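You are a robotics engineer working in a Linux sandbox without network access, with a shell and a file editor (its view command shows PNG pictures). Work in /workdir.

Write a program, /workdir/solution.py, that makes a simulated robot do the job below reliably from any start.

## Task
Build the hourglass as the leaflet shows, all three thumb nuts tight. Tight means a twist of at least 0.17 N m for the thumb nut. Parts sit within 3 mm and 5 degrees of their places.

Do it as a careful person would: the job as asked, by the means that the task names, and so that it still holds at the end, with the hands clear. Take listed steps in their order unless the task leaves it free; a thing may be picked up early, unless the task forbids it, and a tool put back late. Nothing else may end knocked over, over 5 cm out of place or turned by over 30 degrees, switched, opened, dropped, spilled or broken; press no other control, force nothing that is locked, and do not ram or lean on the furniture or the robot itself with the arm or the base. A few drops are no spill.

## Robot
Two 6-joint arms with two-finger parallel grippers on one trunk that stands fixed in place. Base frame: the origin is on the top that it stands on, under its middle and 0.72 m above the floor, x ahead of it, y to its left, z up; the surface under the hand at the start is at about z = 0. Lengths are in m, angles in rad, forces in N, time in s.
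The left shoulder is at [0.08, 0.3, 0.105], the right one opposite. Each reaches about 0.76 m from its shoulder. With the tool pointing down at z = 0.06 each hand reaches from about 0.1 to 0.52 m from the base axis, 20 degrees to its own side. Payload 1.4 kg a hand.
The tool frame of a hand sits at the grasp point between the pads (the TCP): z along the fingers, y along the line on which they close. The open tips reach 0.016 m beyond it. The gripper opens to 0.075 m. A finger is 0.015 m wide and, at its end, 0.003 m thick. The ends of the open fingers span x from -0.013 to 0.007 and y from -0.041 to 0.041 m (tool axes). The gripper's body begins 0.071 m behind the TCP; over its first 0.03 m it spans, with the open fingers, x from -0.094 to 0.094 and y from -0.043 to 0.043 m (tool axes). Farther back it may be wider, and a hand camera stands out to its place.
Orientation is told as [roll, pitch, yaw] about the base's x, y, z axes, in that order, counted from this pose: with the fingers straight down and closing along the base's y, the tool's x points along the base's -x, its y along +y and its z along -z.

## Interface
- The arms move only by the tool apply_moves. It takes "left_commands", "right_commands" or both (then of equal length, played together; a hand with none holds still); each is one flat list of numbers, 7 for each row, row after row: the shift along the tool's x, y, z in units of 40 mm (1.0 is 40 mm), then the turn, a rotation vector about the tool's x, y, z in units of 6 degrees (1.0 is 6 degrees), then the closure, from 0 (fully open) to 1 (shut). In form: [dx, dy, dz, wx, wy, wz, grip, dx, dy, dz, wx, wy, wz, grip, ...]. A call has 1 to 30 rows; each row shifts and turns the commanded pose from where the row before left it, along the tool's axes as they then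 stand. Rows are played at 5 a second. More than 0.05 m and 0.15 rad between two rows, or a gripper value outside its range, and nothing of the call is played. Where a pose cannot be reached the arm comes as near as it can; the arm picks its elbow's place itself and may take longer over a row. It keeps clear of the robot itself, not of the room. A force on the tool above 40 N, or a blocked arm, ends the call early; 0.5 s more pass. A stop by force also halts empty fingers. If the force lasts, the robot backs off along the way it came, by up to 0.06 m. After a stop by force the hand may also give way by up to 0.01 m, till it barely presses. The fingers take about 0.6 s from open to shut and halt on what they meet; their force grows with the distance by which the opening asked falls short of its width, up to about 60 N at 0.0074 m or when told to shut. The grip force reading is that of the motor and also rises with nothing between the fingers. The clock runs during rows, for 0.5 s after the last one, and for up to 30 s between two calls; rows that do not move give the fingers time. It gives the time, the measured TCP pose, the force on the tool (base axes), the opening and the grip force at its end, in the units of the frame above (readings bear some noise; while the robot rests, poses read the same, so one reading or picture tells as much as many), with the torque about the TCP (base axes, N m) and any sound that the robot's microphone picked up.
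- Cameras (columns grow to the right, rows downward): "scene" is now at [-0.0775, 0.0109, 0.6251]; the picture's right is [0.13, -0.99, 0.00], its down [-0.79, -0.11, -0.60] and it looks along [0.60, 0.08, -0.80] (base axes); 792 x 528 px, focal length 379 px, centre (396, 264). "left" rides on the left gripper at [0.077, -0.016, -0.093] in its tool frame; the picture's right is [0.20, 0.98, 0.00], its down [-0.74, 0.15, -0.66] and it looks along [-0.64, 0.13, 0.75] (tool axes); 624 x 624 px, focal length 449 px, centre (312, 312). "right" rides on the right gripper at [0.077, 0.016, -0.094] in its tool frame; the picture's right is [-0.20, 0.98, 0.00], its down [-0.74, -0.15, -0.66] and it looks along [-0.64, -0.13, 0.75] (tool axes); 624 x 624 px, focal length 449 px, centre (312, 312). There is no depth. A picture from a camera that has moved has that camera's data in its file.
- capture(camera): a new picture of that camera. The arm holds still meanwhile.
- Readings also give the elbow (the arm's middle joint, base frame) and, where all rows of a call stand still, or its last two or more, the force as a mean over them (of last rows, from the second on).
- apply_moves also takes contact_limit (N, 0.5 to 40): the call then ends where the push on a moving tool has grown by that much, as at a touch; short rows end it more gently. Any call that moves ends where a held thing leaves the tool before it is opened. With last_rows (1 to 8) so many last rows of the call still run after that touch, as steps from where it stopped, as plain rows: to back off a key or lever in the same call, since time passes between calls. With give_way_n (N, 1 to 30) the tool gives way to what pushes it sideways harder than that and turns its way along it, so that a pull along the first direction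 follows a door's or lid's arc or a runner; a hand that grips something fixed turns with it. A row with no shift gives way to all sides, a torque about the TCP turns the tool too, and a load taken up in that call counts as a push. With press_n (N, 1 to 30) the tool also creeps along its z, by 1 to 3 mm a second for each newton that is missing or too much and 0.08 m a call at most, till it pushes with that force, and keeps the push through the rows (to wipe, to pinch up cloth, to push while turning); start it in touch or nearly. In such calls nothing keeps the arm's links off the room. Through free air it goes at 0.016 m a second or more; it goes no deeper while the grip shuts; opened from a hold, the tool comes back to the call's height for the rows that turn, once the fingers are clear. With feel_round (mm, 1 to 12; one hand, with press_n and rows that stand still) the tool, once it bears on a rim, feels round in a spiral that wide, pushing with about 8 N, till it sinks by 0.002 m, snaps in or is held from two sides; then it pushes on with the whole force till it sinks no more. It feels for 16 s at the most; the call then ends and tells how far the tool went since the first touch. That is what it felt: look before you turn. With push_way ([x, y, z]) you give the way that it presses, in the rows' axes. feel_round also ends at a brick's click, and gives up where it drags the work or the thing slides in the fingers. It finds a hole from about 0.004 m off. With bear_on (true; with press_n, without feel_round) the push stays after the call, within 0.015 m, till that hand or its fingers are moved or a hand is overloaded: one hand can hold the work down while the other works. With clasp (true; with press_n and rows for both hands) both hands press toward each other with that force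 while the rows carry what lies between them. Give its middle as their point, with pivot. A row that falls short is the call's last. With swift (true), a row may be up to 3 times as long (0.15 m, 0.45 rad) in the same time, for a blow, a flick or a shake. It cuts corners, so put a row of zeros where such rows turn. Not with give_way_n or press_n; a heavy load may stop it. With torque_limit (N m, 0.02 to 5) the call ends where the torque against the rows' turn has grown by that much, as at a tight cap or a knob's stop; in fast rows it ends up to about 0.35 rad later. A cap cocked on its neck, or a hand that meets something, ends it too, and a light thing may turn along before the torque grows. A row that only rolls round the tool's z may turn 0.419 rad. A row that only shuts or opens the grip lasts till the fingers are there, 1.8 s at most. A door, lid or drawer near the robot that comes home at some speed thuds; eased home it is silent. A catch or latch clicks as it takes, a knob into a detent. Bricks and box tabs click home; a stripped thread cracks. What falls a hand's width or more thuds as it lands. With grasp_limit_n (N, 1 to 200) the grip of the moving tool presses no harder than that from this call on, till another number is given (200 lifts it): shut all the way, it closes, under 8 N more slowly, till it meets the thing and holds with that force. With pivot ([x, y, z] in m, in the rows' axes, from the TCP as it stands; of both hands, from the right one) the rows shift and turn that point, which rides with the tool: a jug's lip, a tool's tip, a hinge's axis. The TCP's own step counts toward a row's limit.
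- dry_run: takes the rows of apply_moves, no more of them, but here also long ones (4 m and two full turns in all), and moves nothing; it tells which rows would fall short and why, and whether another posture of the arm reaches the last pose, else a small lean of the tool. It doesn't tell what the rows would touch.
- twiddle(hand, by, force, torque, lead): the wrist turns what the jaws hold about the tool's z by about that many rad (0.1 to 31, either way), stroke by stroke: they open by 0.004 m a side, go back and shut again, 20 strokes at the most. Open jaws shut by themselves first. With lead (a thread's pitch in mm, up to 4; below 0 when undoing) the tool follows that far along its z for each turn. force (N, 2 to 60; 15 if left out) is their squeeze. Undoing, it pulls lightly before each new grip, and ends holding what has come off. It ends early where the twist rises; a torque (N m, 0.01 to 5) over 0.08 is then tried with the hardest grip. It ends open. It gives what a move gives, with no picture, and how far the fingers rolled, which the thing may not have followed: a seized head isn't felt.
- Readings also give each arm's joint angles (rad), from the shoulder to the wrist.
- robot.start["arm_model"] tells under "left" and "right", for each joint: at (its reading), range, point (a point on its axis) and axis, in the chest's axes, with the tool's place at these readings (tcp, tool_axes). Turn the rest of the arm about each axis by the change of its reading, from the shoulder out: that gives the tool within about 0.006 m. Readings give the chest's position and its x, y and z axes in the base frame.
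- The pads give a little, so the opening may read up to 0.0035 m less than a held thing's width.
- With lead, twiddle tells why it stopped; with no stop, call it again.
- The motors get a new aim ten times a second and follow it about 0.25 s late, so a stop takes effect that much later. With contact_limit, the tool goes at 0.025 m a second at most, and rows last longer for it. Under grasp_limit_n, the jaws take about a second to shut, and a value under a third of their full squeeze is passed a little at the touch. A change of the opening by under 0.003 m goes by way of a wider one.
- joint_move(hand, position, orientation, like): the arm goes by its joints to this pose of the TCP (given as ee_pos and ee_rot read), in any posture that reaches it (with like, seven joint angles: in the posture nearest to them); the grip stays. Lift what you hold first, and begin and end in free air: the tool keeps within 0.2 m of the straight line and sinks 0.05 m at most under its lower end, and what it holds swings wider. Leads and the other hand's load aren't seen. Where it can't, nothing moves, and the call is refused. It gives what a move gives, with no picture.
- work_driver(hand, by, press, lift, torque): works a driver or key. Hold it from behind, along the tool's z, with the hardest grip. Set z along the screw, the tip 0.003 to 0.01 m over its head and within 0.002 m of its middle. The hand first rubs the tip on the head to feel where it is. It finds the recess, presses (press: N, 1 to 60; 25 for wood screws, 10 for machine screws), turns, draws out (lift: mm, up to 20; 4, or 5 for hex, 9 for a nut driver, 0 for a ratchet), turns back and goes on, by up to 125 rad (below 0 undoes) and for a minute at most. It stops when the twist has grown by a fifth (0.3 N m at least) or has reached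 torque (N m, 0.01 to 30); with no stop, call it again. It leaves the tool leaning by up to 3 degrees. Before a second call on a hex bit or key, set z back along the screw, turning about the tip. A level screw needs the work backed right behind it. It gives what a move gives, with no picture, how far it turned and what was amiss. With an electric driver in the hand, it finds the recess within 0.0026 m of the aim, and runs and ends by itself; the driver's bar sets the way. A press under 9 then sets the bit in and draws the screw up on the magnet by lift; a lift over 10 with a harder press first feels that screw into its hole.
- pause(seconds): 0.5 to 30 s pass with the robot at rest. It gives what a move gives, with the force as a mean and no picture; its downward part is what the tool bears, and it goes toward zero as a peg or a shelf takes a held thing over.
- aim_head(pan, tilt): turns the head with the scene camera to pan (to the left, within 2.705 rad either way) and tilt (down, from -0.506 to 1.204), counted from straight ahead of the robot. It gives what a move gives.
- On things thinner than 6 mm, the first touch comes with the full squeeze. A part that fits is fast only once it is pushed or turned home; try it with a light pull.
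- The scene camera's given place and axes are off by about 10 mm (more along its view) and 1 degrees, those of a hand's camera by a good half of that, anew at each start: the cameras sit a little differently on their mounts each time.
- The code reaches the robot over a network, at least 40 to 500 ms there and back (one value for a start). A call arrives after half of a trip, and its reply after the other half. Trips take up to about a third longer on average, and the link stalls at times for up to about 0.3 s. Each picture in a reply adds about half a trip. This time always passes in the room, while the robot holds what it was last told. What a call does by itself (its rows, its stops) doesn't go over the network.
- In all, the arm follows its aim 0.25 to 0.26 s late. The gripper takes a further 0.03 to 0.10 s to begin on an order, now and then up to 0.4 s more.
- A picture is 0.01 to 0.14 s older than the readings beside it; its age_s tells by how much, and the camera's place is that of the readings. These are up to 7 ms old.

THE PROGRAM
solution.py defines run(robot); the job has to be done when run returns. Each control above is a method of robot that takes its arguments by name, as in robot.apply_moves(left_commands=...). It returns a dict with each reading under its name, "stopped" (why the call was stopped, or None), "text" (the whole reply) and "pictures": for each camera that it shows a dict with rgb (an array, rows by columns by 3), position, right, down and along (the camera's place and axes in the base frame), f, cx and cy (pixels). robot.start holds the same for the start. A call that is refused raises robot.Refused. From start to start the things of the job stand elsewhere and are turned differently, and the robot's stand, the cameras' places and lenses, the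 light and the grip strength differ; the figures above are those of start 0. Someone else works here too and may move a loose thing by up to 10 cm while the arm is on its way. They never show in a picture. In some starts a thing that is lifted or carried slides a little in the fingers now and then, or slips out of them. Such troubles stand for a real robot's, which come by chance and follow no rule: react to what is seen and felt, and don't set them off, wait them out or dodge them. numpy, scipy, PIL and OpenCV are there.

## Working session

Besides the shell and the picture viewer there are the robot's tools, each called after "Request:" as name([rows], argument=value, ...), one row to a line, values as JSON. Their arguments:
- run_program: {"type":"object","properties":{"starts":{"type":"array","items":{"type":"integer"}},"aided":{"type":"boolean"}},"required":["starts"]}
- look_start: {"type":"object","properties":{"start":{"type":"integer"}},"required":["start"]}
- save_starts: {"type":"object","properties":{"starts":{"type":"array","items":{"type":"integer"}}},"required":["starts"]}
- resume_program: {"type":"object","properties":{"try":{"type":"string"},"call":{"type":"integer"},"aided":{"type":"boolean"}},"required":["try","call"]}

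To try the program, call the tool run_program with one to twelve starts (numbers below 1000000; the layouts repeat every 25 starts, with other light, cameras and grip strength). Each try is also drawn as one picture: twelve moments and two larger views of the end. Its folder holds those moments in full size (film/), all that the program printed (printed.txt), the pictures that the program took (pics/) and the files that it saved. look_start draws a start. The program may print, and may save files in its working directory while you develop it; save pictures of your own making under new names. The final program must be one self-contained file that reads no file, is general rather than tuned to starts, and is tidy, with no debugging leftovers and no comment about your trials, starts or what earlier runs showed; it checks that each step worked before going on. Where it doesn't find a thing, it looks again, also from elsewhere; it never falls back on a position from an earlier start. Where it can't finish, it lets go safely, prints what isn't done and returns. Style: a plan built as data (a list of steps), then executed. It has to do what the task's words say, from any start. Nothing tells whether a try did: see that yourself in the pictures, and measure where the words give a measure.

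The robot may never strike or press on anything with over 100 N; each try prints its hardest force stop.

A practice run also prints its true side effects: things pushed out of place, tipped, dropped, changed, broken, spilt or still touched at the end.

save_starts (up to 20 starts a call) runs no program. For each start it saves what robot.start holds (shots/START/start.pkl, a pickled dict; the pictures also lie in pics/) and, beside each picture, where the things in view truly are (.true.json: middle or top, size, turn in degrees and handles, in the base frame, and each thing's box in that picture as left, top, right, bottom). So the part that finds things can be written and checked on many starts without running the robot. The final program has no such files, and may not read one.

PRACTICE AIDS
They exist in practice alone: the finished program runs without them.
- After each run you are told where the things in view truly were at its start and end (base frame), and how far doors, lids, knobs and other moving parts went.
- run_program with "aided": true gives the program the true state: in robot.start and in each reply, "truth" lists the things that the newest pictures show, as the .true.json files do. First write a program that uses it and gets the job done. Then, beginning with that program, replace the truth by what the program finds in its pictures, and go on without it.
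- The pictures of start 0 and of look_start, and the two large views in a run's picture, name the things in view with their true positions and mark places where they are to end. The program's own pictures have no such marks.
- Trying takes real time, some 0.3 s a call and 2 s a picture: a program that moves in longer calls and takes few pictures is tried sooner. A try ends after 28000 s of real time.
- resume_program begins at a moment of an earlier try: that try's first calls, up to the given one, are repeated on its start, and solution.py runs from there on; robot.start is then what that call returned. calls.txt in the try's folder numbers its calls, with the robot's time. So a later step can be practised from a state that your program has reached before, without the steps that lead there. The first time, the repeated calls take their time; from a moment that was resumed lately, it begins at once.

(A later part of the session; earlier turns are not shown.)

Request:
run_program(starts=[112,113,114,115,116,117,118,119,120,121,122,123], aided=false)

```text
start 112: the program ran to its end; ended at 3019 s after 1748 calls; force stops 0; side effects: none; picture: runs/031_start112/film.png
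truly, at the start (base frame, m): marble foot middle [0.503, 0.159, 0.092], turned 132.0 degrees; glass bulb middle [0.63, 0.162, 0.027], turned 137.0 degrees; cork ring middle [0.394, 0.298, 0.006], turned -72.0 degrees; cork ring middle [0.446, 0.458, 0.006], turned 137.0 degrees; marble top middle [0.332, -0.057, 0.006], turned -52.0 degrees; brass collar middle [0.356, 0.348, 0.013], turned 16.0 degrees; walnut column middle [0.668, 0.388, 0.067], turned -141.0 degrees; brass collar middle [0.287, 0.172, 0.013], turned 120.0 degrees; walnut column middle [0.621, 0.351, 0.067], turned -141.0 degrees; brass collar middle [0.369, 0.224, 0.013], turned -124.0 degrees; walnut column middle [0.574, 0.314, 0.067], turned -141.0 degrees; thumb nut middle [0.33, 0.097, 0.009], turned -45.0 degrees; thumb nut middle [0.189, 0.205, 0.009], turned -9.0 degrees; thumb nut middle [0.249, 0.085, 0.009], turned 112.0 degrees; parts board middle [0.646, 0.32, 0.012], turned -141.0 degrees; leaflet middle [0.622, -0.037, 0.133], turned -135.0 degrees
truly, at the end (base frame, m): marble foot middle [0.503, 0.16, 0.092], turned 132.0 degrees; glass bulb middle [0.502, 0.16, 0.09], turned 6.0 degrees; cork ring middle [0.502, 0.16, 0.161], turned 171.0 degrees; marble top middle [0.503, 0.16, 0.167], turned 12.0 degrees; brass collar middle [0.493, 0.21, 0.03], turned 12.0 degrees; walnut column middle [0.465, 0.127, 0.102], turned -135.0 degrees; brass collar middle [0.465, 0.126, 0.03], turned -33.0 degrees; walnut column middle [0.493, 0.21, 0.102], turned 150.0 degrees; thumb nut middle [0.493, 0.21, 0.182], turned -22.0 degrees; thumb nut middle [0.551, 0.144, 0.182], turned 64.0 degrees; thumb nut middle [0.465, 0.126, 0.182], turned 164.0 degrees
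  the hand can't go straight on from here; trying again
  the glass bulb doesn't sit right; trying again
The hourglass is built.

start 113: the program ran to its end; ended at 3063 s after 1533 calls; force stops 0; side effects: none; picture: runs/031_start113/film.png
truly, at the start (base frame, m): marble foot middle [0.348, 0.149, 0.092], turned -117.0 degrees; glass bulb middle [0.617, 0.271, 0.084], turned 143.0 degrees; cork ring middle [0.42, 0.313, 0.006], turned 92.0 degrees; cork ring middle [0.365, 0.435, 0.006], turned -32.0 degrees; marble top middle [0.256, -0.062, 0.006], turned -144.0 degrees; brass collar middle [0.403, 0.381, 0.013], turned -165.0 degrees; walnut column middle [0.572, 0.339, 0.067], turned -136.0 degrees; brass collar middle [0.318, 0.347, 0.013], turned -60.0 degrees; walnut column middle [0.529, 0.297, 0.067], turned -136.0 degrees; brass collar middle [0.133, 0.199, 0.013], turned -167.0 degrees; walnut column middle [0.486, 0.256, 0.067], turned -136.0 degrees; thumb nut middle [0.501, 0.113, 0.009], turned 153.0 degrees; thumb nut middle [0.444, 0.059, 0.009], turned -100.0 degrees; thumb nut middle [0.218, 0.192, 0.009], turned -111.0 degrees; leaflet middle [0.556, -0.04, 0.133], turned -135.0 degrees
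truly, at the end (base frame, m): marble foot middle [0.345, 0.145, 0.092], turned -123.0 degrees; glass bulb middle [0.346, 0.146, 0.09], turned 78.0 degrees; cork ring middle [0.345, 0.146, 0.161], turned 79.0 degrees; marble top middle [0.345, 0.146, 0.167], turned -124.0 degrees; brass collar middle [0.387, 0.117, 0.03], turned -29.0 degrees; brass collar middle [0.347, 0.196, 0.03], turned -83.0 degrees; walnut column middle [0.299, 0.123, 0.102], turned 167.0 degrees; brass collar middle [0.299, 0.122, 0.03], turned 99.0 degrees; walnut column middle [0.348, 0.196, 0.102], turned 170.0 degrees; thumb nut middle [0.299, 0.123, 0.182], turned 138.0 degrees; thumb nut middle [0.348, 0.196, 0.182], turned 163.0 degrees; thumb nut middle [0.387, 0.117, 0.182], turned 136.0 degrees
  the left arm was stopped: stopped in row 20 (left hand): the held thing left the tool; the commanded pose is now the measured one; trying again
  the brass collar was not where it had been seen; trying again
  the left arm was stopped: stopped in row 9 (left hand): the held thing left the tool; the commanded pose is now the measured one; trying again
The hourglass is built.

start 114: the program ran to its end; ended at 2452 s after 1394 calls; force stops 0; side effects: none; picture: runs/031_start114/film.png
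truly, at the start (base frame, m): marble foot middle [0.308, 0.306, 0.092], turned -92.0 degrees; glass bulb middle [0.477, 0.511, 0.076], turned 115.0 degrees; cork ring middle [0.488, 0.192, 0.006], turned 23.0 degrees; cork ring middle [0.584, 0.133, 0.006], turned -45.0 degrees; marble top middle [0.367, 0.046, 0.006], turned -42.0 degrees; brass collar middle [0.221, -0.049, 0.013], turned 31.0 degrees; walnut column middle [0.697, 0.376, 0.067], turned -137.0 degrees; brass collar middle [0.281, -0.024, 0.013], turned 33.0 degrees; walnut column middle [0.653, 0.335, 0.067], turned -137.0 degrees; brass collar middle [0.119, 0.025, 0.013], turned -88.0 degrees; walnut column middle [0.609, 0.294, 0.067], turned -137.0 degrees; thumb nut middle [0.222, 0.055, 0.009], turned -51.0 degrees; thumb nut middle [0.449, 0.146, 0.009], turned 37.0 degrees; thumb nut middle [0.275, 0.097, 0.009], turned -72.0 degrees; parts board middle [0.68, 0.306, 0.012], turned -137.0 degrees; leaflet middle [0.632, -0.024, 0.133], turned -135.0 degrees
truly, at the end (base frame, m): marble foot middle [0.308, 0.308, 0.092], turned -91.0 degrees; glass bulb middle [0.308, 0.306, 0.09], turned 125.0 degrees; cork ring middle [0.308, 0.307, 0.161], turned 25.0 degrees; marble top middle [0.308, 0.308, 0.167], turned 30.0 degrees; brass collar middle [0.283, 0.352, 0.031], turned -7.0 degrees; walnut column middle [0.281, 0.264, 0.102], turned -95.0 degrees; brass collar middle [0.282, 0.264, 0.03], turned 93.0 degrees; walnut column middle [0.283, 0.352, 0.102], turned 172.0 degrees; thumb nut middle [0.282, 0.264, 0.182], turned 33.0 degrees; thumb nut middle [0.359, 0.307, 0.182], turned 12.0 degrees; thumb nut middle [0.283, 0.352, 0.182], turned -89.0 degrees
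The hourglass is built.

start 115: the program ran to its end; ended at 2730 s after 1755 calls; force stops 0; side effects: none; picture: runs/031_start115/film.png
truly, at the start (base frame, m): marble foot middle [0.466, 0.151, 0.092], turned -56.0 degrees; glass bulb middle [0.567, 0.348, 0.084], turned -31.0 degrees; cork ring middle [0.212, 0.176, 0.006], turned -16.0 degrees; cork ring middle [0.38, 0.245, 0.006], turned -110.0 degrees; marble top middle [0.349, 0.006, 0.006], turned -140.0 degrees; brass collar middle [0.309, 0.125, 0.013], turned 160.0 degrees; walnut column middle [0.55, 0.479, 0.067], turned -116.0 degrees; brass collar middle [0.215, 0.075, 0.013], turned -24.0 degrees; walnut column middle [0.524, 0.425, 0.067], turned -116.0 degrees; brass collar middle [0.353, -0.15, 0.013], turned 116.0 degrees; walnut column middle [0.497, 0.371, 0.067], turned -116.0 degrees; thumb nut middle [0.271, -0.127, 0.009], turned -172.0 degrees; thumb nut middle [0.248, 0.125, 0.009], turned 38.0 degrees; thumb nut middle [0.32, 0.183, 0.009], turned 52.0 degrees; leaflet middle [0.589, -0.041, 0.133], turned -136.0 degrees; parts board middle [0.559, 0.408, 0.012], turned -116.0 degrees
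truly, at the end (base frame, m): marble foot middle [0.466, 0.151, 0.092], turned -59.0 degrees; glass bulb middle [0.467, 0.152, 0.09], turned -65.0 degrees; cork ring middle [0.467, 0.151, 0.019], turned -14.0 degrees; cork ring middle [0.467, 0.151, 0.161], turned -68.0 degrees; marble top middle [0.466, 0.151, 0.167], turned -59.0 degrees; brass collar middle [0.421, 0.176, 0.031], turned 112.0 degrees; walnut column middle [0.467, 0.1, 0.102], turned -167.0 degrees; brass collar middle [0.51, 0.178, 0.03], turned 39.0 degrees; walnut column middle [0.421, 0.176, 0.102], turned 154.0 degrees; brass collar middle [0.468, 0.1, 0.03], turned 140.0 degrees; walnut column middle [0.509, 0.177, 0.102], turned 168.0 degrees; thumb nut middle [0.467, 0.1, 0.182], turned -138.0 degrees; thumb nut middle [0.421, 0.176, 0.182], turned 101.0 degrees; thumb nut middle [0.51, 0.178, 0.182], turned 73.0 degrees
  the left arm was stopped: out of reach; trying again
The hourglass is built.

start 116: the program ran to its end; ended at 2520 s after 1467 calls; force stops 0; side effects: none; picture: runs/031_start116/film.png
truly, at the start (base frame, m): marble foot middle [0.407, 0.127, 0.092], turned -129.0 degrees; glass bulb middle [0.594, 0.41, 0.076], turned -29.0 degrees; cork ring middle [0.341, 0.3, 0.006], turned -17.0 degrees; cork ring middle [0.454, 0.333, 0.006], turned 159.0 degrees; marble top middle [0.273, -0.118, 0.006], turned -139.0 degrees; brass collar middle [0.276, 0.022, 0.013], turned -157.0 degrees; walnut column middle [0.579, 0.294, 0.067], turned -134.0 degrees; brass collar middle [0.114, 0.0, 0.013], turned -178.0 degrees; walnut column middle [0.537, 0.251, 0.067], turned -134.0 degrees; brass collar middle [0.272, 0.145, 0.013], turned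 -179.0 degrees; walnut column middle [0.496, 0.208, 0.067], turned -134.0 degrees; thumb nut middle [0.336, 0.032, 0.009], turned 118.0 degrees; thumb nut middle [0.24, 0.237, 0.009], turned -126.0 degrees; thumb nut middle [0.193, 0.04, 0.009], turned -118.0 degrees; parts board middle [0.566, 0.223, 0.012], turned -134.0 degrees; leaflet middle [0.563, -0.097, 0.133], turned -134.0 degrees
truly, at the end (base frame, m): marble foot middle [0.407, 0.128, 0.092], turned -130.0 degrees; glass bulb middle [0.409, 0.128, 0.09], turned -14.0 degrees; cork ring middle [0.408, 0.128, 0.019], turned 133.0 degrees; cork ring middle [0.408, 0.128, 0.161], turned -155.0 degrees; marble top middle [0.406, 0.128, 0.167], turned -130.0 degrees; brass collar middle [0.359, 0.111, 0.03], turned -160.0 degrees; walnut column middle [0.446, 0.096, 0.102], turned 172.0 degrees; brass collar middle [0.415, 0.178, 0.03], turned -109.0 degrees; walnut column middle [0.359, 0.111, 0.102], turned -95.0 degrees; brass collar middle [0.446, 0.096, 0.03], turned 142.0 degrees; walnut column middle [0.416, 0.179, 0.102], turned -178.0 degrees; thumb nut middle [0.446, 0.095, 0.182], turned 26.0 degrees; thumb nut middle [0.416, 0.178, 0.182], turned -79.0 degrees; thumb nut middle [0.359, 0.111, 0.182], turned -58.0 degrees
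  the cork ring was not where it had been seen; trying again
The hourglass is built.

start 117: the program ran to its end; ended at 3537 s after 1905 calls; force stops 0; side effects: none; picture: runs/031_start117/film.png
truly, at the start (base frame, m): marble foot middle [0.392, 0.218, 0.092], turned 135.0 degrees; glass bulb middle [0.695, 0.166, 0.027], turned -119.0 degrees; cork ring middle [0.546, 0.461, 0.006], turned -144.0 degrees; cork ring middle [0.39, 0.389, 0.006], turned 89.0 degrees; marble top middle [0.372, 0.0, 0.006], turned -39.0 degrees; brass collar middle [0.248, 0.198, 0.013], turned 146.0 degrees; walnut column middle [0.582, 0.373, 0.067], turned -126.0 degrees; brass collar middle [0.114, -0.032, 0.013], turned -132.0 degrees; walnut column middle [0.546, 0.324, 0.067], turned -126.0 degrees; brass collar middle [0.207, -0.035, 0.013], turned -170.0 degrees; walnut column middle [0.511, 0.276, 0.067], turned -126.0 degrees; thumb nut middle [0.486, 0.081, 0.009], turned 20.0 degrees; thumb nut middle [0.288, -0.065, 0.009], turned 138.0 degrees; thumb nut middle [0.322, 0.13, 0.009], turned -55.0 degrees; leaflet middle [0.601, -0.053, 0.133], turned -132.0 degrees; top frame middle [-0.107, -0.246, 0.023], turned -135.0 degrees
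truly, at the end (base frame, m): marble foot middle [0.39, 0.218, 0.092], turned 131.0 degrees; glass bulb middle [0.39, 0.216, 0.09], turned -14.0 degrees; cork ring middle [0.389, 0.217, 0.161], turned -166.0 degrees; marble top middle [0.39, 0.218, 0.167], turned 12.0 degrees; brass collar middle [0.438, 0.201, 0.03], turned 94.0 degrees; walnut column middle [0.437, 0.201, 0.102], turned 175.0 degrees; brass collar middle [0.352, 0.184, 0.03], turned 14.0 degrees; walnut column middle [0.351, 0.184, 0.102], turned -102.0 degrees; brass collar middle [0.38, 0.267, 0.03], turned -129.0 degrees; walnut column middle [0.381, 0.267, 0.102], turned -146.0 degrees; thumb nut middle [0.351, 0.184, 0.182], turned -5.0 degrees; thumb nut middle [0.38, 0.268, 0.182], turned 112.0 degrees; thumb nut middle [0.438, 0.201, 0.182], turned -150.0 degrees
  the brass collar doesn't go on; trying again
  the left arm was stopped: out of reach; trying again
The hourglass is built.

start 118: the program ran to its end; ended at 3316 s after 1706 calls; force stops 0; side effects: none; picture: runs/031_start118/film.png
truly, at the start (base frame, m): marble foot middle [0.443, 0.118, 0.092], turned 50.0 degrees; glass bulb middle [0.409, 0.268, 0.076], turned -153.0 degrees; cork ring middle [0.419, 0.374, 0.006], turned -127.0 degrees; cork ring middle [0.575, 0.391, 0.006], turned -27.0 degrees; marble top middle [0.359, -0.025, 0.006], turned -131.0 degrees; brass collar middle [0.363, 0.207, 0.013], turned 5.0 degrees; walnut column middle [0.628, 0.333, 0.067], turned -125.0 degrees; brass collar middle [0.294, 0.114, 0.013], turned 108.0 degrees; walnut column middle [0.594, 0.284, 0.067], turned -125.0 degrees; brass collar middle [0.274, 0.07, 0.013], turned -58.0 degrees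; walnut column middle [0.56, 0.235, 0.067], turned -125.0 degrees; thumb nut middle [0.309, -0.138, 0.009], turned 105.0 degrees; thumb nut middle [0.326, 0.153, 0.009], turned 55.0 degrees; thumb nut middle [0.198, 0.027, 0.009], turned -103.0 degrees; parts board middle [0.627, 0.261, 0.012], turned -125.0 degrees; leaflet middle [0.586, -0.073, 0.133], turned -135.0 degrees
truly, at the end (base frame, m): marble foot middle [0.44, 0.119, 0.092], turned 46.0 degrees; glass bulb middle [0.441, 0.12, 0.09], turned -165.0 degrees; cork ring middle [0.441, 0.12, 0.019], turned 6.0 degrees; cork ring middle [0.441, 0.12, 0.161], turned -38.0 degrees; marble top middle [0.441, 0.119, 0.167], turned -75.0 degrees; brass collar middle [0.404, 0.155, 0.03], turned 5.0 degrees; walnut column middle [0.427, 0.07, 0.102], turned -33.0 degrees; brass collar middle [0.428, 0.069, 0.03], turned 121.0 degrees; walnut column middle [0.404, 0.155, 0.102], turned 141.0 degrees; brass collar middle [0.49, 0.133, 0.03], turned 69.0 degrees; walnut column middle [0.49, 0.133, 0.102], turned 175.0 degrees; thumb nut middle [0.428, 0.069, 0.182], turned 122.0 degrees; thumb nut middle [0.49, 0.133, 0.182], turned -5.0 degrees; thumb nut middle [0.404, 0.155, 0.182], turned -40.0 degrees
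The hourglass is built.

start 119: the program ran to its end; ended at 2722 s after 1417 calls; force stops 0; side effects: none; picture: runs/031_start119/film.png
truly, at the start (base frame, m): marble foot middle [0.414, 0.147, 0.092], turned 92.0 degrees; glass bulb middle [0.507, 0.471, 0.076], turned 125.0 degrees; cork ring middle [0.242, 0.376, 0.006], turned -57.0 degrees; cork ring middle [0.366, 0.319, 0.006], turned 51.0 degrees; marble top middle [0.214, -0.103, 0.006], turned -135.0 degrees; brass collar middle [0.222, 0.215, 0.013], turned -104.0 degrees; walnut column middle [0.624, 0.405, 0.067], turned -153.0 degrees; brass collar middle [0.28, 0.306, 0.013], turned 122.0 degrees; walnut column middle [0.571, 0.377, 0.067], turned -153.0 degrees; brass collar middle [0.259, 0.084, 0.013], turned -44.0 degrees; walnut column middle [0.518, 0.35, 0.067], turned -153.0 degrees; thumb nut middle [0.259, 0.169, 0.009], turned 26.0 degrees; thumb nut middle [0.187, 0.072, 0.009], turned -157.0 degrees; thumb nut middle [0.175, 0.142, 0.009], turned 52.0 degrees; leaflet middle [0.554, -0.034, 0.133], turned -134.0 degrees
truly, at the end (base frame, m): marble foot middle [0.414, 0.147, 0.092], turned 91.0 degrees; glass bulb middle [0.414, 0.145, 0.09], turned 107.0 degrees; cork ring middle [0.413, 0.146, 0.161], turned -6.0 degrees; marble top middle [0.414, 0.146, 0.167], turned -28.0 degrees; brass collar middle [0.44, 0.103, 0.03], turned -59.0 degrees; walnut column middle [0.44, 0.103, 0.102], turned -149.0 degrees; brass collar middle [0.363, 0.146, 0.03], turned -165.0 degrees; walnut column middle [0.363, 0.146, 0.102], turned 176.0 degrees; brass collar middle [0.439, 0.192, 0.03], turned 28.0 degrees; walnut column middle [0.438, 0.191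, 0.102], turned 177.0 degrees; thumb nut middle [0.438, 0.191, 0.182], turned -56.0 degrees; thumb nut middle [0.363, 0.145, 0.182], turned -88.0 degrees; thumb nut middle [0.44, 0.103, 0.182], turned -19.0 degrees; leaflet middle [0.554, -0.034, 0.133], turned -134.0 degrees
The hourglass is built.

start 120: the program ran to its end; ended at 2432 s after 1592 calls; force stops 0; side effects: none; picture: runs/031_start120/film.png
truly, at the start (base frame, m): marble foot middle [0.356, 0.209, 0.092], turned -131.0 degrees; glass bulb middle [0.696, 0.285, 0.076], turned -144.0 degrees; cork ring middle [0.537, 0.17, 0.006], turned -132.0 degrees; cork ring middle [0.311, 0.327, 0.006], turned -109.0 degrees; marble top middle [0.286, -0.039, 0.006], turned -135.0 degrees; brass collar middle [0.21, 0.037, 0.013], turned 55.0 degrees; walnut column middle [0.594, 0.381, 0.067], turned -129.0 degrees; brass collar middle [0.441, 0.088, 0.013], turned -136.0 degrees; walnut column middle [0.556, 0.334, 0.067], turned -129.0 degrees; brass collar middle [0.194, 0.233, 0.013], turned -47.0 degrees; walnut column middle [0.519, 0.287, 0.067], turned -129.0 degrees; thumb nut middle [0.18, -0.122, 0.009], turned -153.0 degrees; thumb nut middle [0.341, 0.064, 0.009], turned 91.0 degrees; thumb nut middle [0.281, 0.139, 0.009], turned -145.0 degrees; parts board middle [0.587, 0.309, 0.012], turned -129.0 degrees; leaflet middle [0.561, -0.024, 0.133], turned -135.0 degrees
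truly, at the end (base frame, m): marble foot middle [0.355, 0.208, 0.092], turned -133.0 degrees; glass bulb middle [0.355, 0.207, 0.09], turned -137.0 degrees; cork ring middle [0.355, 0.207, 0.161], turned -156.0 degrees; marble top middle [0.354, 0.207, 0.167], turned -133.0 degrees; brass collar middle [0.306, 0.193, 0.03], turned 162.0 degrees; walnut column middle [0.392, 0.173, 0.102], turned -169.0 degrees; brass collar middle [0.366, 0.257, 0.03], turned -167.0 degrees; walnut column middle [0.306, 0.193, 0.102], turned -161.0 degrees; brass collar middle [0.392, 0.173, 0.031], turned -79.0 degrees; walnut column middle [0.366, 0.257, 0.102], turned -173.0 degrees; thumb nut middle [0.306, 0.193, 0.182], turned -117.0 degrees; thumb nut middle [0.366, 0.257, 0.182], turned 71.0 degrees; thumb nut middle [0.392, 0.173, 0.182], turned 157.0 degrees
The hourglass is built.

start 121: the program ran to its end; ended at 2666 s after 1623 calls; force stops 0; side effects: none; picture: runs/031_start121/film.png
truly, at the start (base frame, m): marble foot middle [0.415, 0.225, 0.092], turned 37.0 degrees; glass bulb middle [0.594, 0.212, 0.076], turned 46.0 degrees; cork ring middle [0.168, 0.256, 0.006], turned 22.0 degrees; cork ring middle [0.4, 0.385, 0.006], turned 87.0 degrees; marble top middle [0.288, 0.004, 0.006], turned -159.0 degrees; brass collar middle [0.229, 0.276, 0.013], turned 142.0 degrees; walnut column middle [0.617, 0.457, 0.067], turned -133.0 degrees; brass collar middle [0.266, 0.195, 0.013], turned 54.0 degrees; walnut column middle [0.576, 0.414, 0.067], turned -133.0 degrees; brass collar middle [0.477, 0.327, 0.013], turned -134.0 degrees; walnut column middle [0.535, 0.37, 0.067], turned -133.0 degrees; thumb nut middle [0.133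, -0.013, 0.009], turned -131.0 degrees; thumb nut middle [0.353, 0.134, 0.009], turned -36.0 degrees; thumb nut middle [0.294, 0.386, 0.009], turned -7.0 degrees; parts board middle [0.605, 0.386, 0.012], turned -133.0 degrees; leaflet middle [0.588, 0.003, 0.133], turned -135.0 degrees
truly, at the end (base frame, m): marble foot middle [0.415, 0.225, 0.092], turned 36.0 degrees; glass bulb middle [0.415, 0.226, 0.09], turned -17.0 degrees; cork ring middle [0.415, 0.225, 0.161], turned -141.0 degrees; cork ring middle [0.415, 0.226, 0.019], turned 147.0 degrees; marble top middle [0.416, 0.225, 0.167], turned -84.0 degrees; brass collar middle [0.395, 0.179, 0.031], turned -120.0 degrees; walnut column middle [0.385, 0.266, 0.102], turned 147.0 degrees; brass collar middle [0.386, 0.266, 0.031], turned -155.0 degrees; walnut column middle [0.394, 0.178, 0.102], turned 174.0 degrees; thumb nut middle [0.385, 0.266, 0.182], turned -32.0 degrees; thumb nut middle [0.395, 0.178, 0.182], turned -80.0 degrees; thumb nut middle [0.466, 0.231, 0.182], turned -115.0 degrees
  the left arm was stopped: stopped in row 9 (left hand): the held thing left the tool; the commanded pose is now the measured one; trying again
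  the left arm was stopped: stopped in row 11 (left hand): the held thing left the tool; the commanded pose is now the measured one; trying again
  the left arm was stopped: stopped in row 8 (left hand): the held thing left the tool; the commanded pose is now the measured one; trying again
The hourglass is built.

start 122: the program ran to its end; ended at 3292 s after 1994 calls; force stops 0; side effects: none; picture: runs/031_start122/film.png
truly, at the start (base frame, m): marble foot middle [0.172, -0.48, 0.092], turned 39.0 degrees; glass bulb middle [0.35, -0.199, 0.084], turned -17.0 degrees; cork ring middle [0.434, -0.213, 0.006], turned 171.0 degrees; cork ring middle [0.439, -0.324, 0.006], turned 113.0 degrees; marble top middle [0.43, -0.525, 0.006], turned -90.0 degrees; brass collar middle [0.429, -0.637, 0.013], turned 107.0 degrees; walnut column middle [0.236, -0.068, 0.067], turned -82.0 degrees; brass collar middle [0.359, -0.281, 0.013], turned 117.0 degrees; walnut column middle [0.244, -0.127, 0.067], turned -82.0 degrees; brass collar middle [0.446, -0.403, 0.013], turned -96.0 degrees; walnut column middle [0.253, -0.186, 0.067], turned -82.0 degrees; thumb nut middle [0.248, -0.331, 0.009], turned -79.0 degrees; thumb nut middle [0.327, -0.572, 0.009], turned 162.0 degrees; thumb nut middle [0.321, -0.493, 0.009], turned 140.0 degrees; faux plant middle [0.325, 0.171, 0.105], turned -90.0 degrees; planter liner middle [0.245, 0.285, 0.033], turned -90.0 degrees
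truly, at the end (base frame, m): marble foot middle [0.166, -0.477, 0.092], turned 30.0 degrees; glass bulb middle [0.167, -0.477, 0.09], turned -116.0 degrees; cork ring middle [0.166, -0.477, 0.019], turned 100.0 degrees; cork ring middle [0.167, -0.477, 0.161], turned 104.0 degrees; marble top middle [0.166, -0.477, 0.167], turned -89.0 degrees; brass collar middle [0.141, -0.521, 0.03], turned 116.0 degrees; walnut column middle [0.141, -0.521, 0.102], turned -109.0 degrees; brass collar middle [0.14, -0.433, 0.031], turned -22.0 degrees; walnut column middle [0.141, -0.433, 0.102], turned 99.0 degrees; walnut column middle [0.218, -0.477, 0.102], turned 113.0 degrees; thumb nut middle [0.141, -0.521, 0.182], turned 130.0 degrees
  the brass collar was not where it had been seen; trying again
  the walnut column doesn't go on; trying again
  the right arm was stopped: stopped in row 9 (right hand): the held thing left the tool; the commanded pose is now the measured one; trying again
The hourglass is built.

start 123: the program ran to its end; ended at 3706 s after 2009 calls; force stops 0; side effects: none; picture: runs/031_start123/film.png
truly, at the start (base frame, m): marble foot middle [0.466, 0.167, 0.092], turned 58.0 degrees; glass bulb middle [0.626, 0.161, 0.027], turned -39.0 degrees; cork ring middle [0.399, 0.275, 0.006], turned 63.0 degrees; cork ring middle [0.282, 0.271, 0.006], turned 1.0 degrees; marble top middle [0.352, -0.033, 0.006], turned -134.0 degrees; brass collar middle [0.299, 0.172, 0.013], turned -126.0 degrees; walnut column middle [0.679, 0.371, 0.067], turned -159.0 degrees; brass collar middle [0.334, 0.203, 0.013], turned -40.0 degrees; walnut column middle [0.623, 0.35, 0.067], turned -159.0 degrees; brass collar middle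 [0.299, 0.079, 0.013], turned 154.0 degrees; walnut column middle [0.567, 0.328, 0.067], turned -159.0 degrees; thumb nut middle [0.176, 0.044, 0.009], turned -67.0 degrees; thumb nut middle [0.166, -0.067, 0.009], turned -60.0 degrees; thumb nut middle [0.56, 0.093, 0.009], turned -125.0 degrees; parts board middle [0.638, 0.312, 0.012], turned -159.0 degrees; leaflet middle [0.605, -0.063, 0.133], turned -136.0 degrees
truly, at the end (base frame, m): marble foot middle [0.466, 0.167, 0.092], turned 55.0 degrees; glass bulb middle [0.466, 0.167, 0.09], turned 69.0 degrees; cork ring middle [0.465, 0.167, 0.161], turned 110.0 degrees; marble top middle [0.466, 0.167, 0.167], turned -65.0 degrees; brass collar middle [0.462, 0.117, 0.03], turned -159.0 degrees; walnut column middle [0.462, 0.116, 0.102], turned -125.0 degrees; brass collar middle [0.425, 0.196, 0.03], turned -132.0 degrees; walnut column middle [0.425, 0.197, 0.102], turned 119.0 degrees; brass collar middle [0.513, 0.188, 0.03], turned -178.0 degrees; walnut column middle [0.513, 0.188, 0.102], turned 130.0 degrees; thumb nut middle [0.425, 0.197, 0.182], turned 15.0 degrees; thumb nut middle [0.513, 0.189, 0.182], turned -12.0 degrees; thumb nut middle [0.462, 0.117, 0.182], turned 120.0 degrees; leaflet middle [-0.135, -0.515, 0.133], turned -135.0 degrees
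  the cork ring was not where it had been seen; trying again
  the walnut column doesn't go on; trying again
  the left arm was stopped: stopped in row 8 (left hand): the held thing left the tool; the commanded pose is now the measured one; trying again
The hourglass is built.
```

```bash
cd /workdir; cp solution.py tmp/capped_031.py; cp tmp/final_tidy.py solution.py; python3 -c "import solution; print('ok', len(solution.PLAN), hasattr(solution,'Timed'))"; grep -cE "LOG|open\(|truth|harness" solution.py; ls runs/031_start122 runs/031_start122/film; grep -n "def tighten" -A48 solution.py
```

```text
ok 18 False
1
runs/031_start122:
calls.txt
film
film.png
pics
printed.txt
solution.py

runs/031_start122/film:
00_0s.png
01_47s.png
02_155s.png
03_318s.png
04_552s.png
05_760s.png
06_1160s.png
07_1589s.png
08_1955s.png
09_2286s.png
10_2817s.png
11_3292s.png
3226:    def tighten(self, seat):
3227-        """Turns a nut with a hard grip, a little at a time, until it is well over tight.
3228-
3229-        Either the motors read such a twist for several steps, or the hourglass begins
3230-        to turn on the table, which takes about 0.3 N m.
3231-        """
3232-        world, nut = self.world, self.occupant(seat) or self.fit(seat)
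3233-        foot_was, excess = world.foot.pose, 0.0
3234-        for mover, tools in self.holds(nut, seat, HARD_GRIP, turns=3):
3235-            for tool in tools[1::2]:
3236-                self.wring(mover, tool, SLOW / 2)
3237-                excess = max(0.0, excess + mover.twist() - TIGHT)
3238-                world.foot.loosen(twist_about((world.foot.pose - nut.pose)[:3, 3]) * doubt(0.5, 0, 0, 2))
3239-                world.look(mover.arm.side, [world.top] + world.assembly())
3240-                if excess > 0.25 or twist_to(world.foot.pose, foot_was)[5] < -4 * DEG:
3241-                    return self.leave(nut, seat)
3242-        raise Trouble("the thumb nut doesn't come to a stop")
3243-
3244-    def holds(self, nut, seat, force, turns):
3245-        """Takes a new hold of a nut for each stroke.
3246-
3247-        Yields the mover, and the tool's poses that turn the nut clockwise from there.
3248-        """
3249-        world = self.world
3250-        arm, grip, spins = choose_stroke(world, nut)
3251-        mover = self.movers[arm.side]
3252-        self.scout.ready(mover)
3253-
3254-        def tools(spins, lift=0.0):
3255-            place = (world.foot.pose @ seat.pose)[:2, 3]
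3256-            level = max(nut.pose[2, 3] - 2 * MM, NUT_LEVEL)
3257-            return shift(*place, level + lift) @ turn(Z, spins) @ grip.tool
3258-
3259-        postures, spare = arm.solve(tools(spins, 30 * MM))
3260-        mover.travel(postures[(spare + 0.1 * spins).argmax()], grip.opening)
3261-        for _ in range(int(turns * 2 * np.pi / (spins[0] - spins[-1]))):
3262-            turned = wrap(spins[0] - heading(arm.pose[:3, 1]) + np.pi / 2 - 2) + 2
3263-            mover.refresh()
3264-            mover.glide([*tools(spins[0] - np.linspace(turned, 0, 12)[1:-1], 4 * MM),
3265-                         tools(spins[0], MM)], FAST)
3266-            nut.loosen(doubt(0.1, 0.4))
3267-            world.foot.loosen(0.3 * world.foot.leeway())
3268-            world.look(arm.side, [world.foot, world.top, nut])
3269-            if world.top.misses > 1:
3270-                raise Trouble("the hourglass is not where it had been seen")
3271-            mover.settle(tools(spins[0]), nut.middle, tolerance(1.7, 2, 4, 8))
3272-            mover.shut(force)
3273-            if abs(arm.gap - grip.width) > 4 * MM:
3274-                mover.open_to(grip.opening)
```

View /workdir/runs/031_start122/film.png

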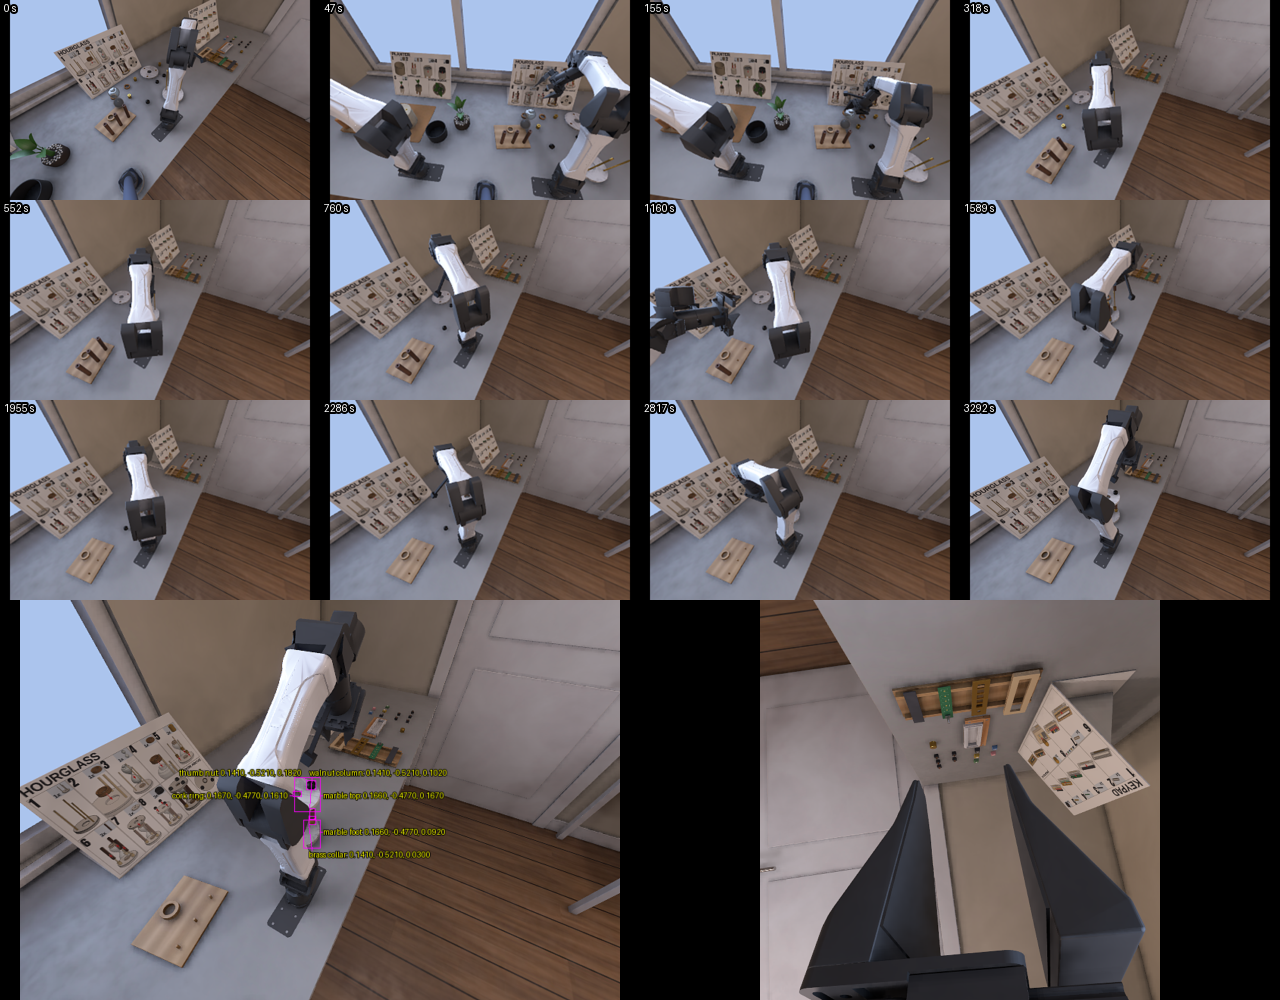

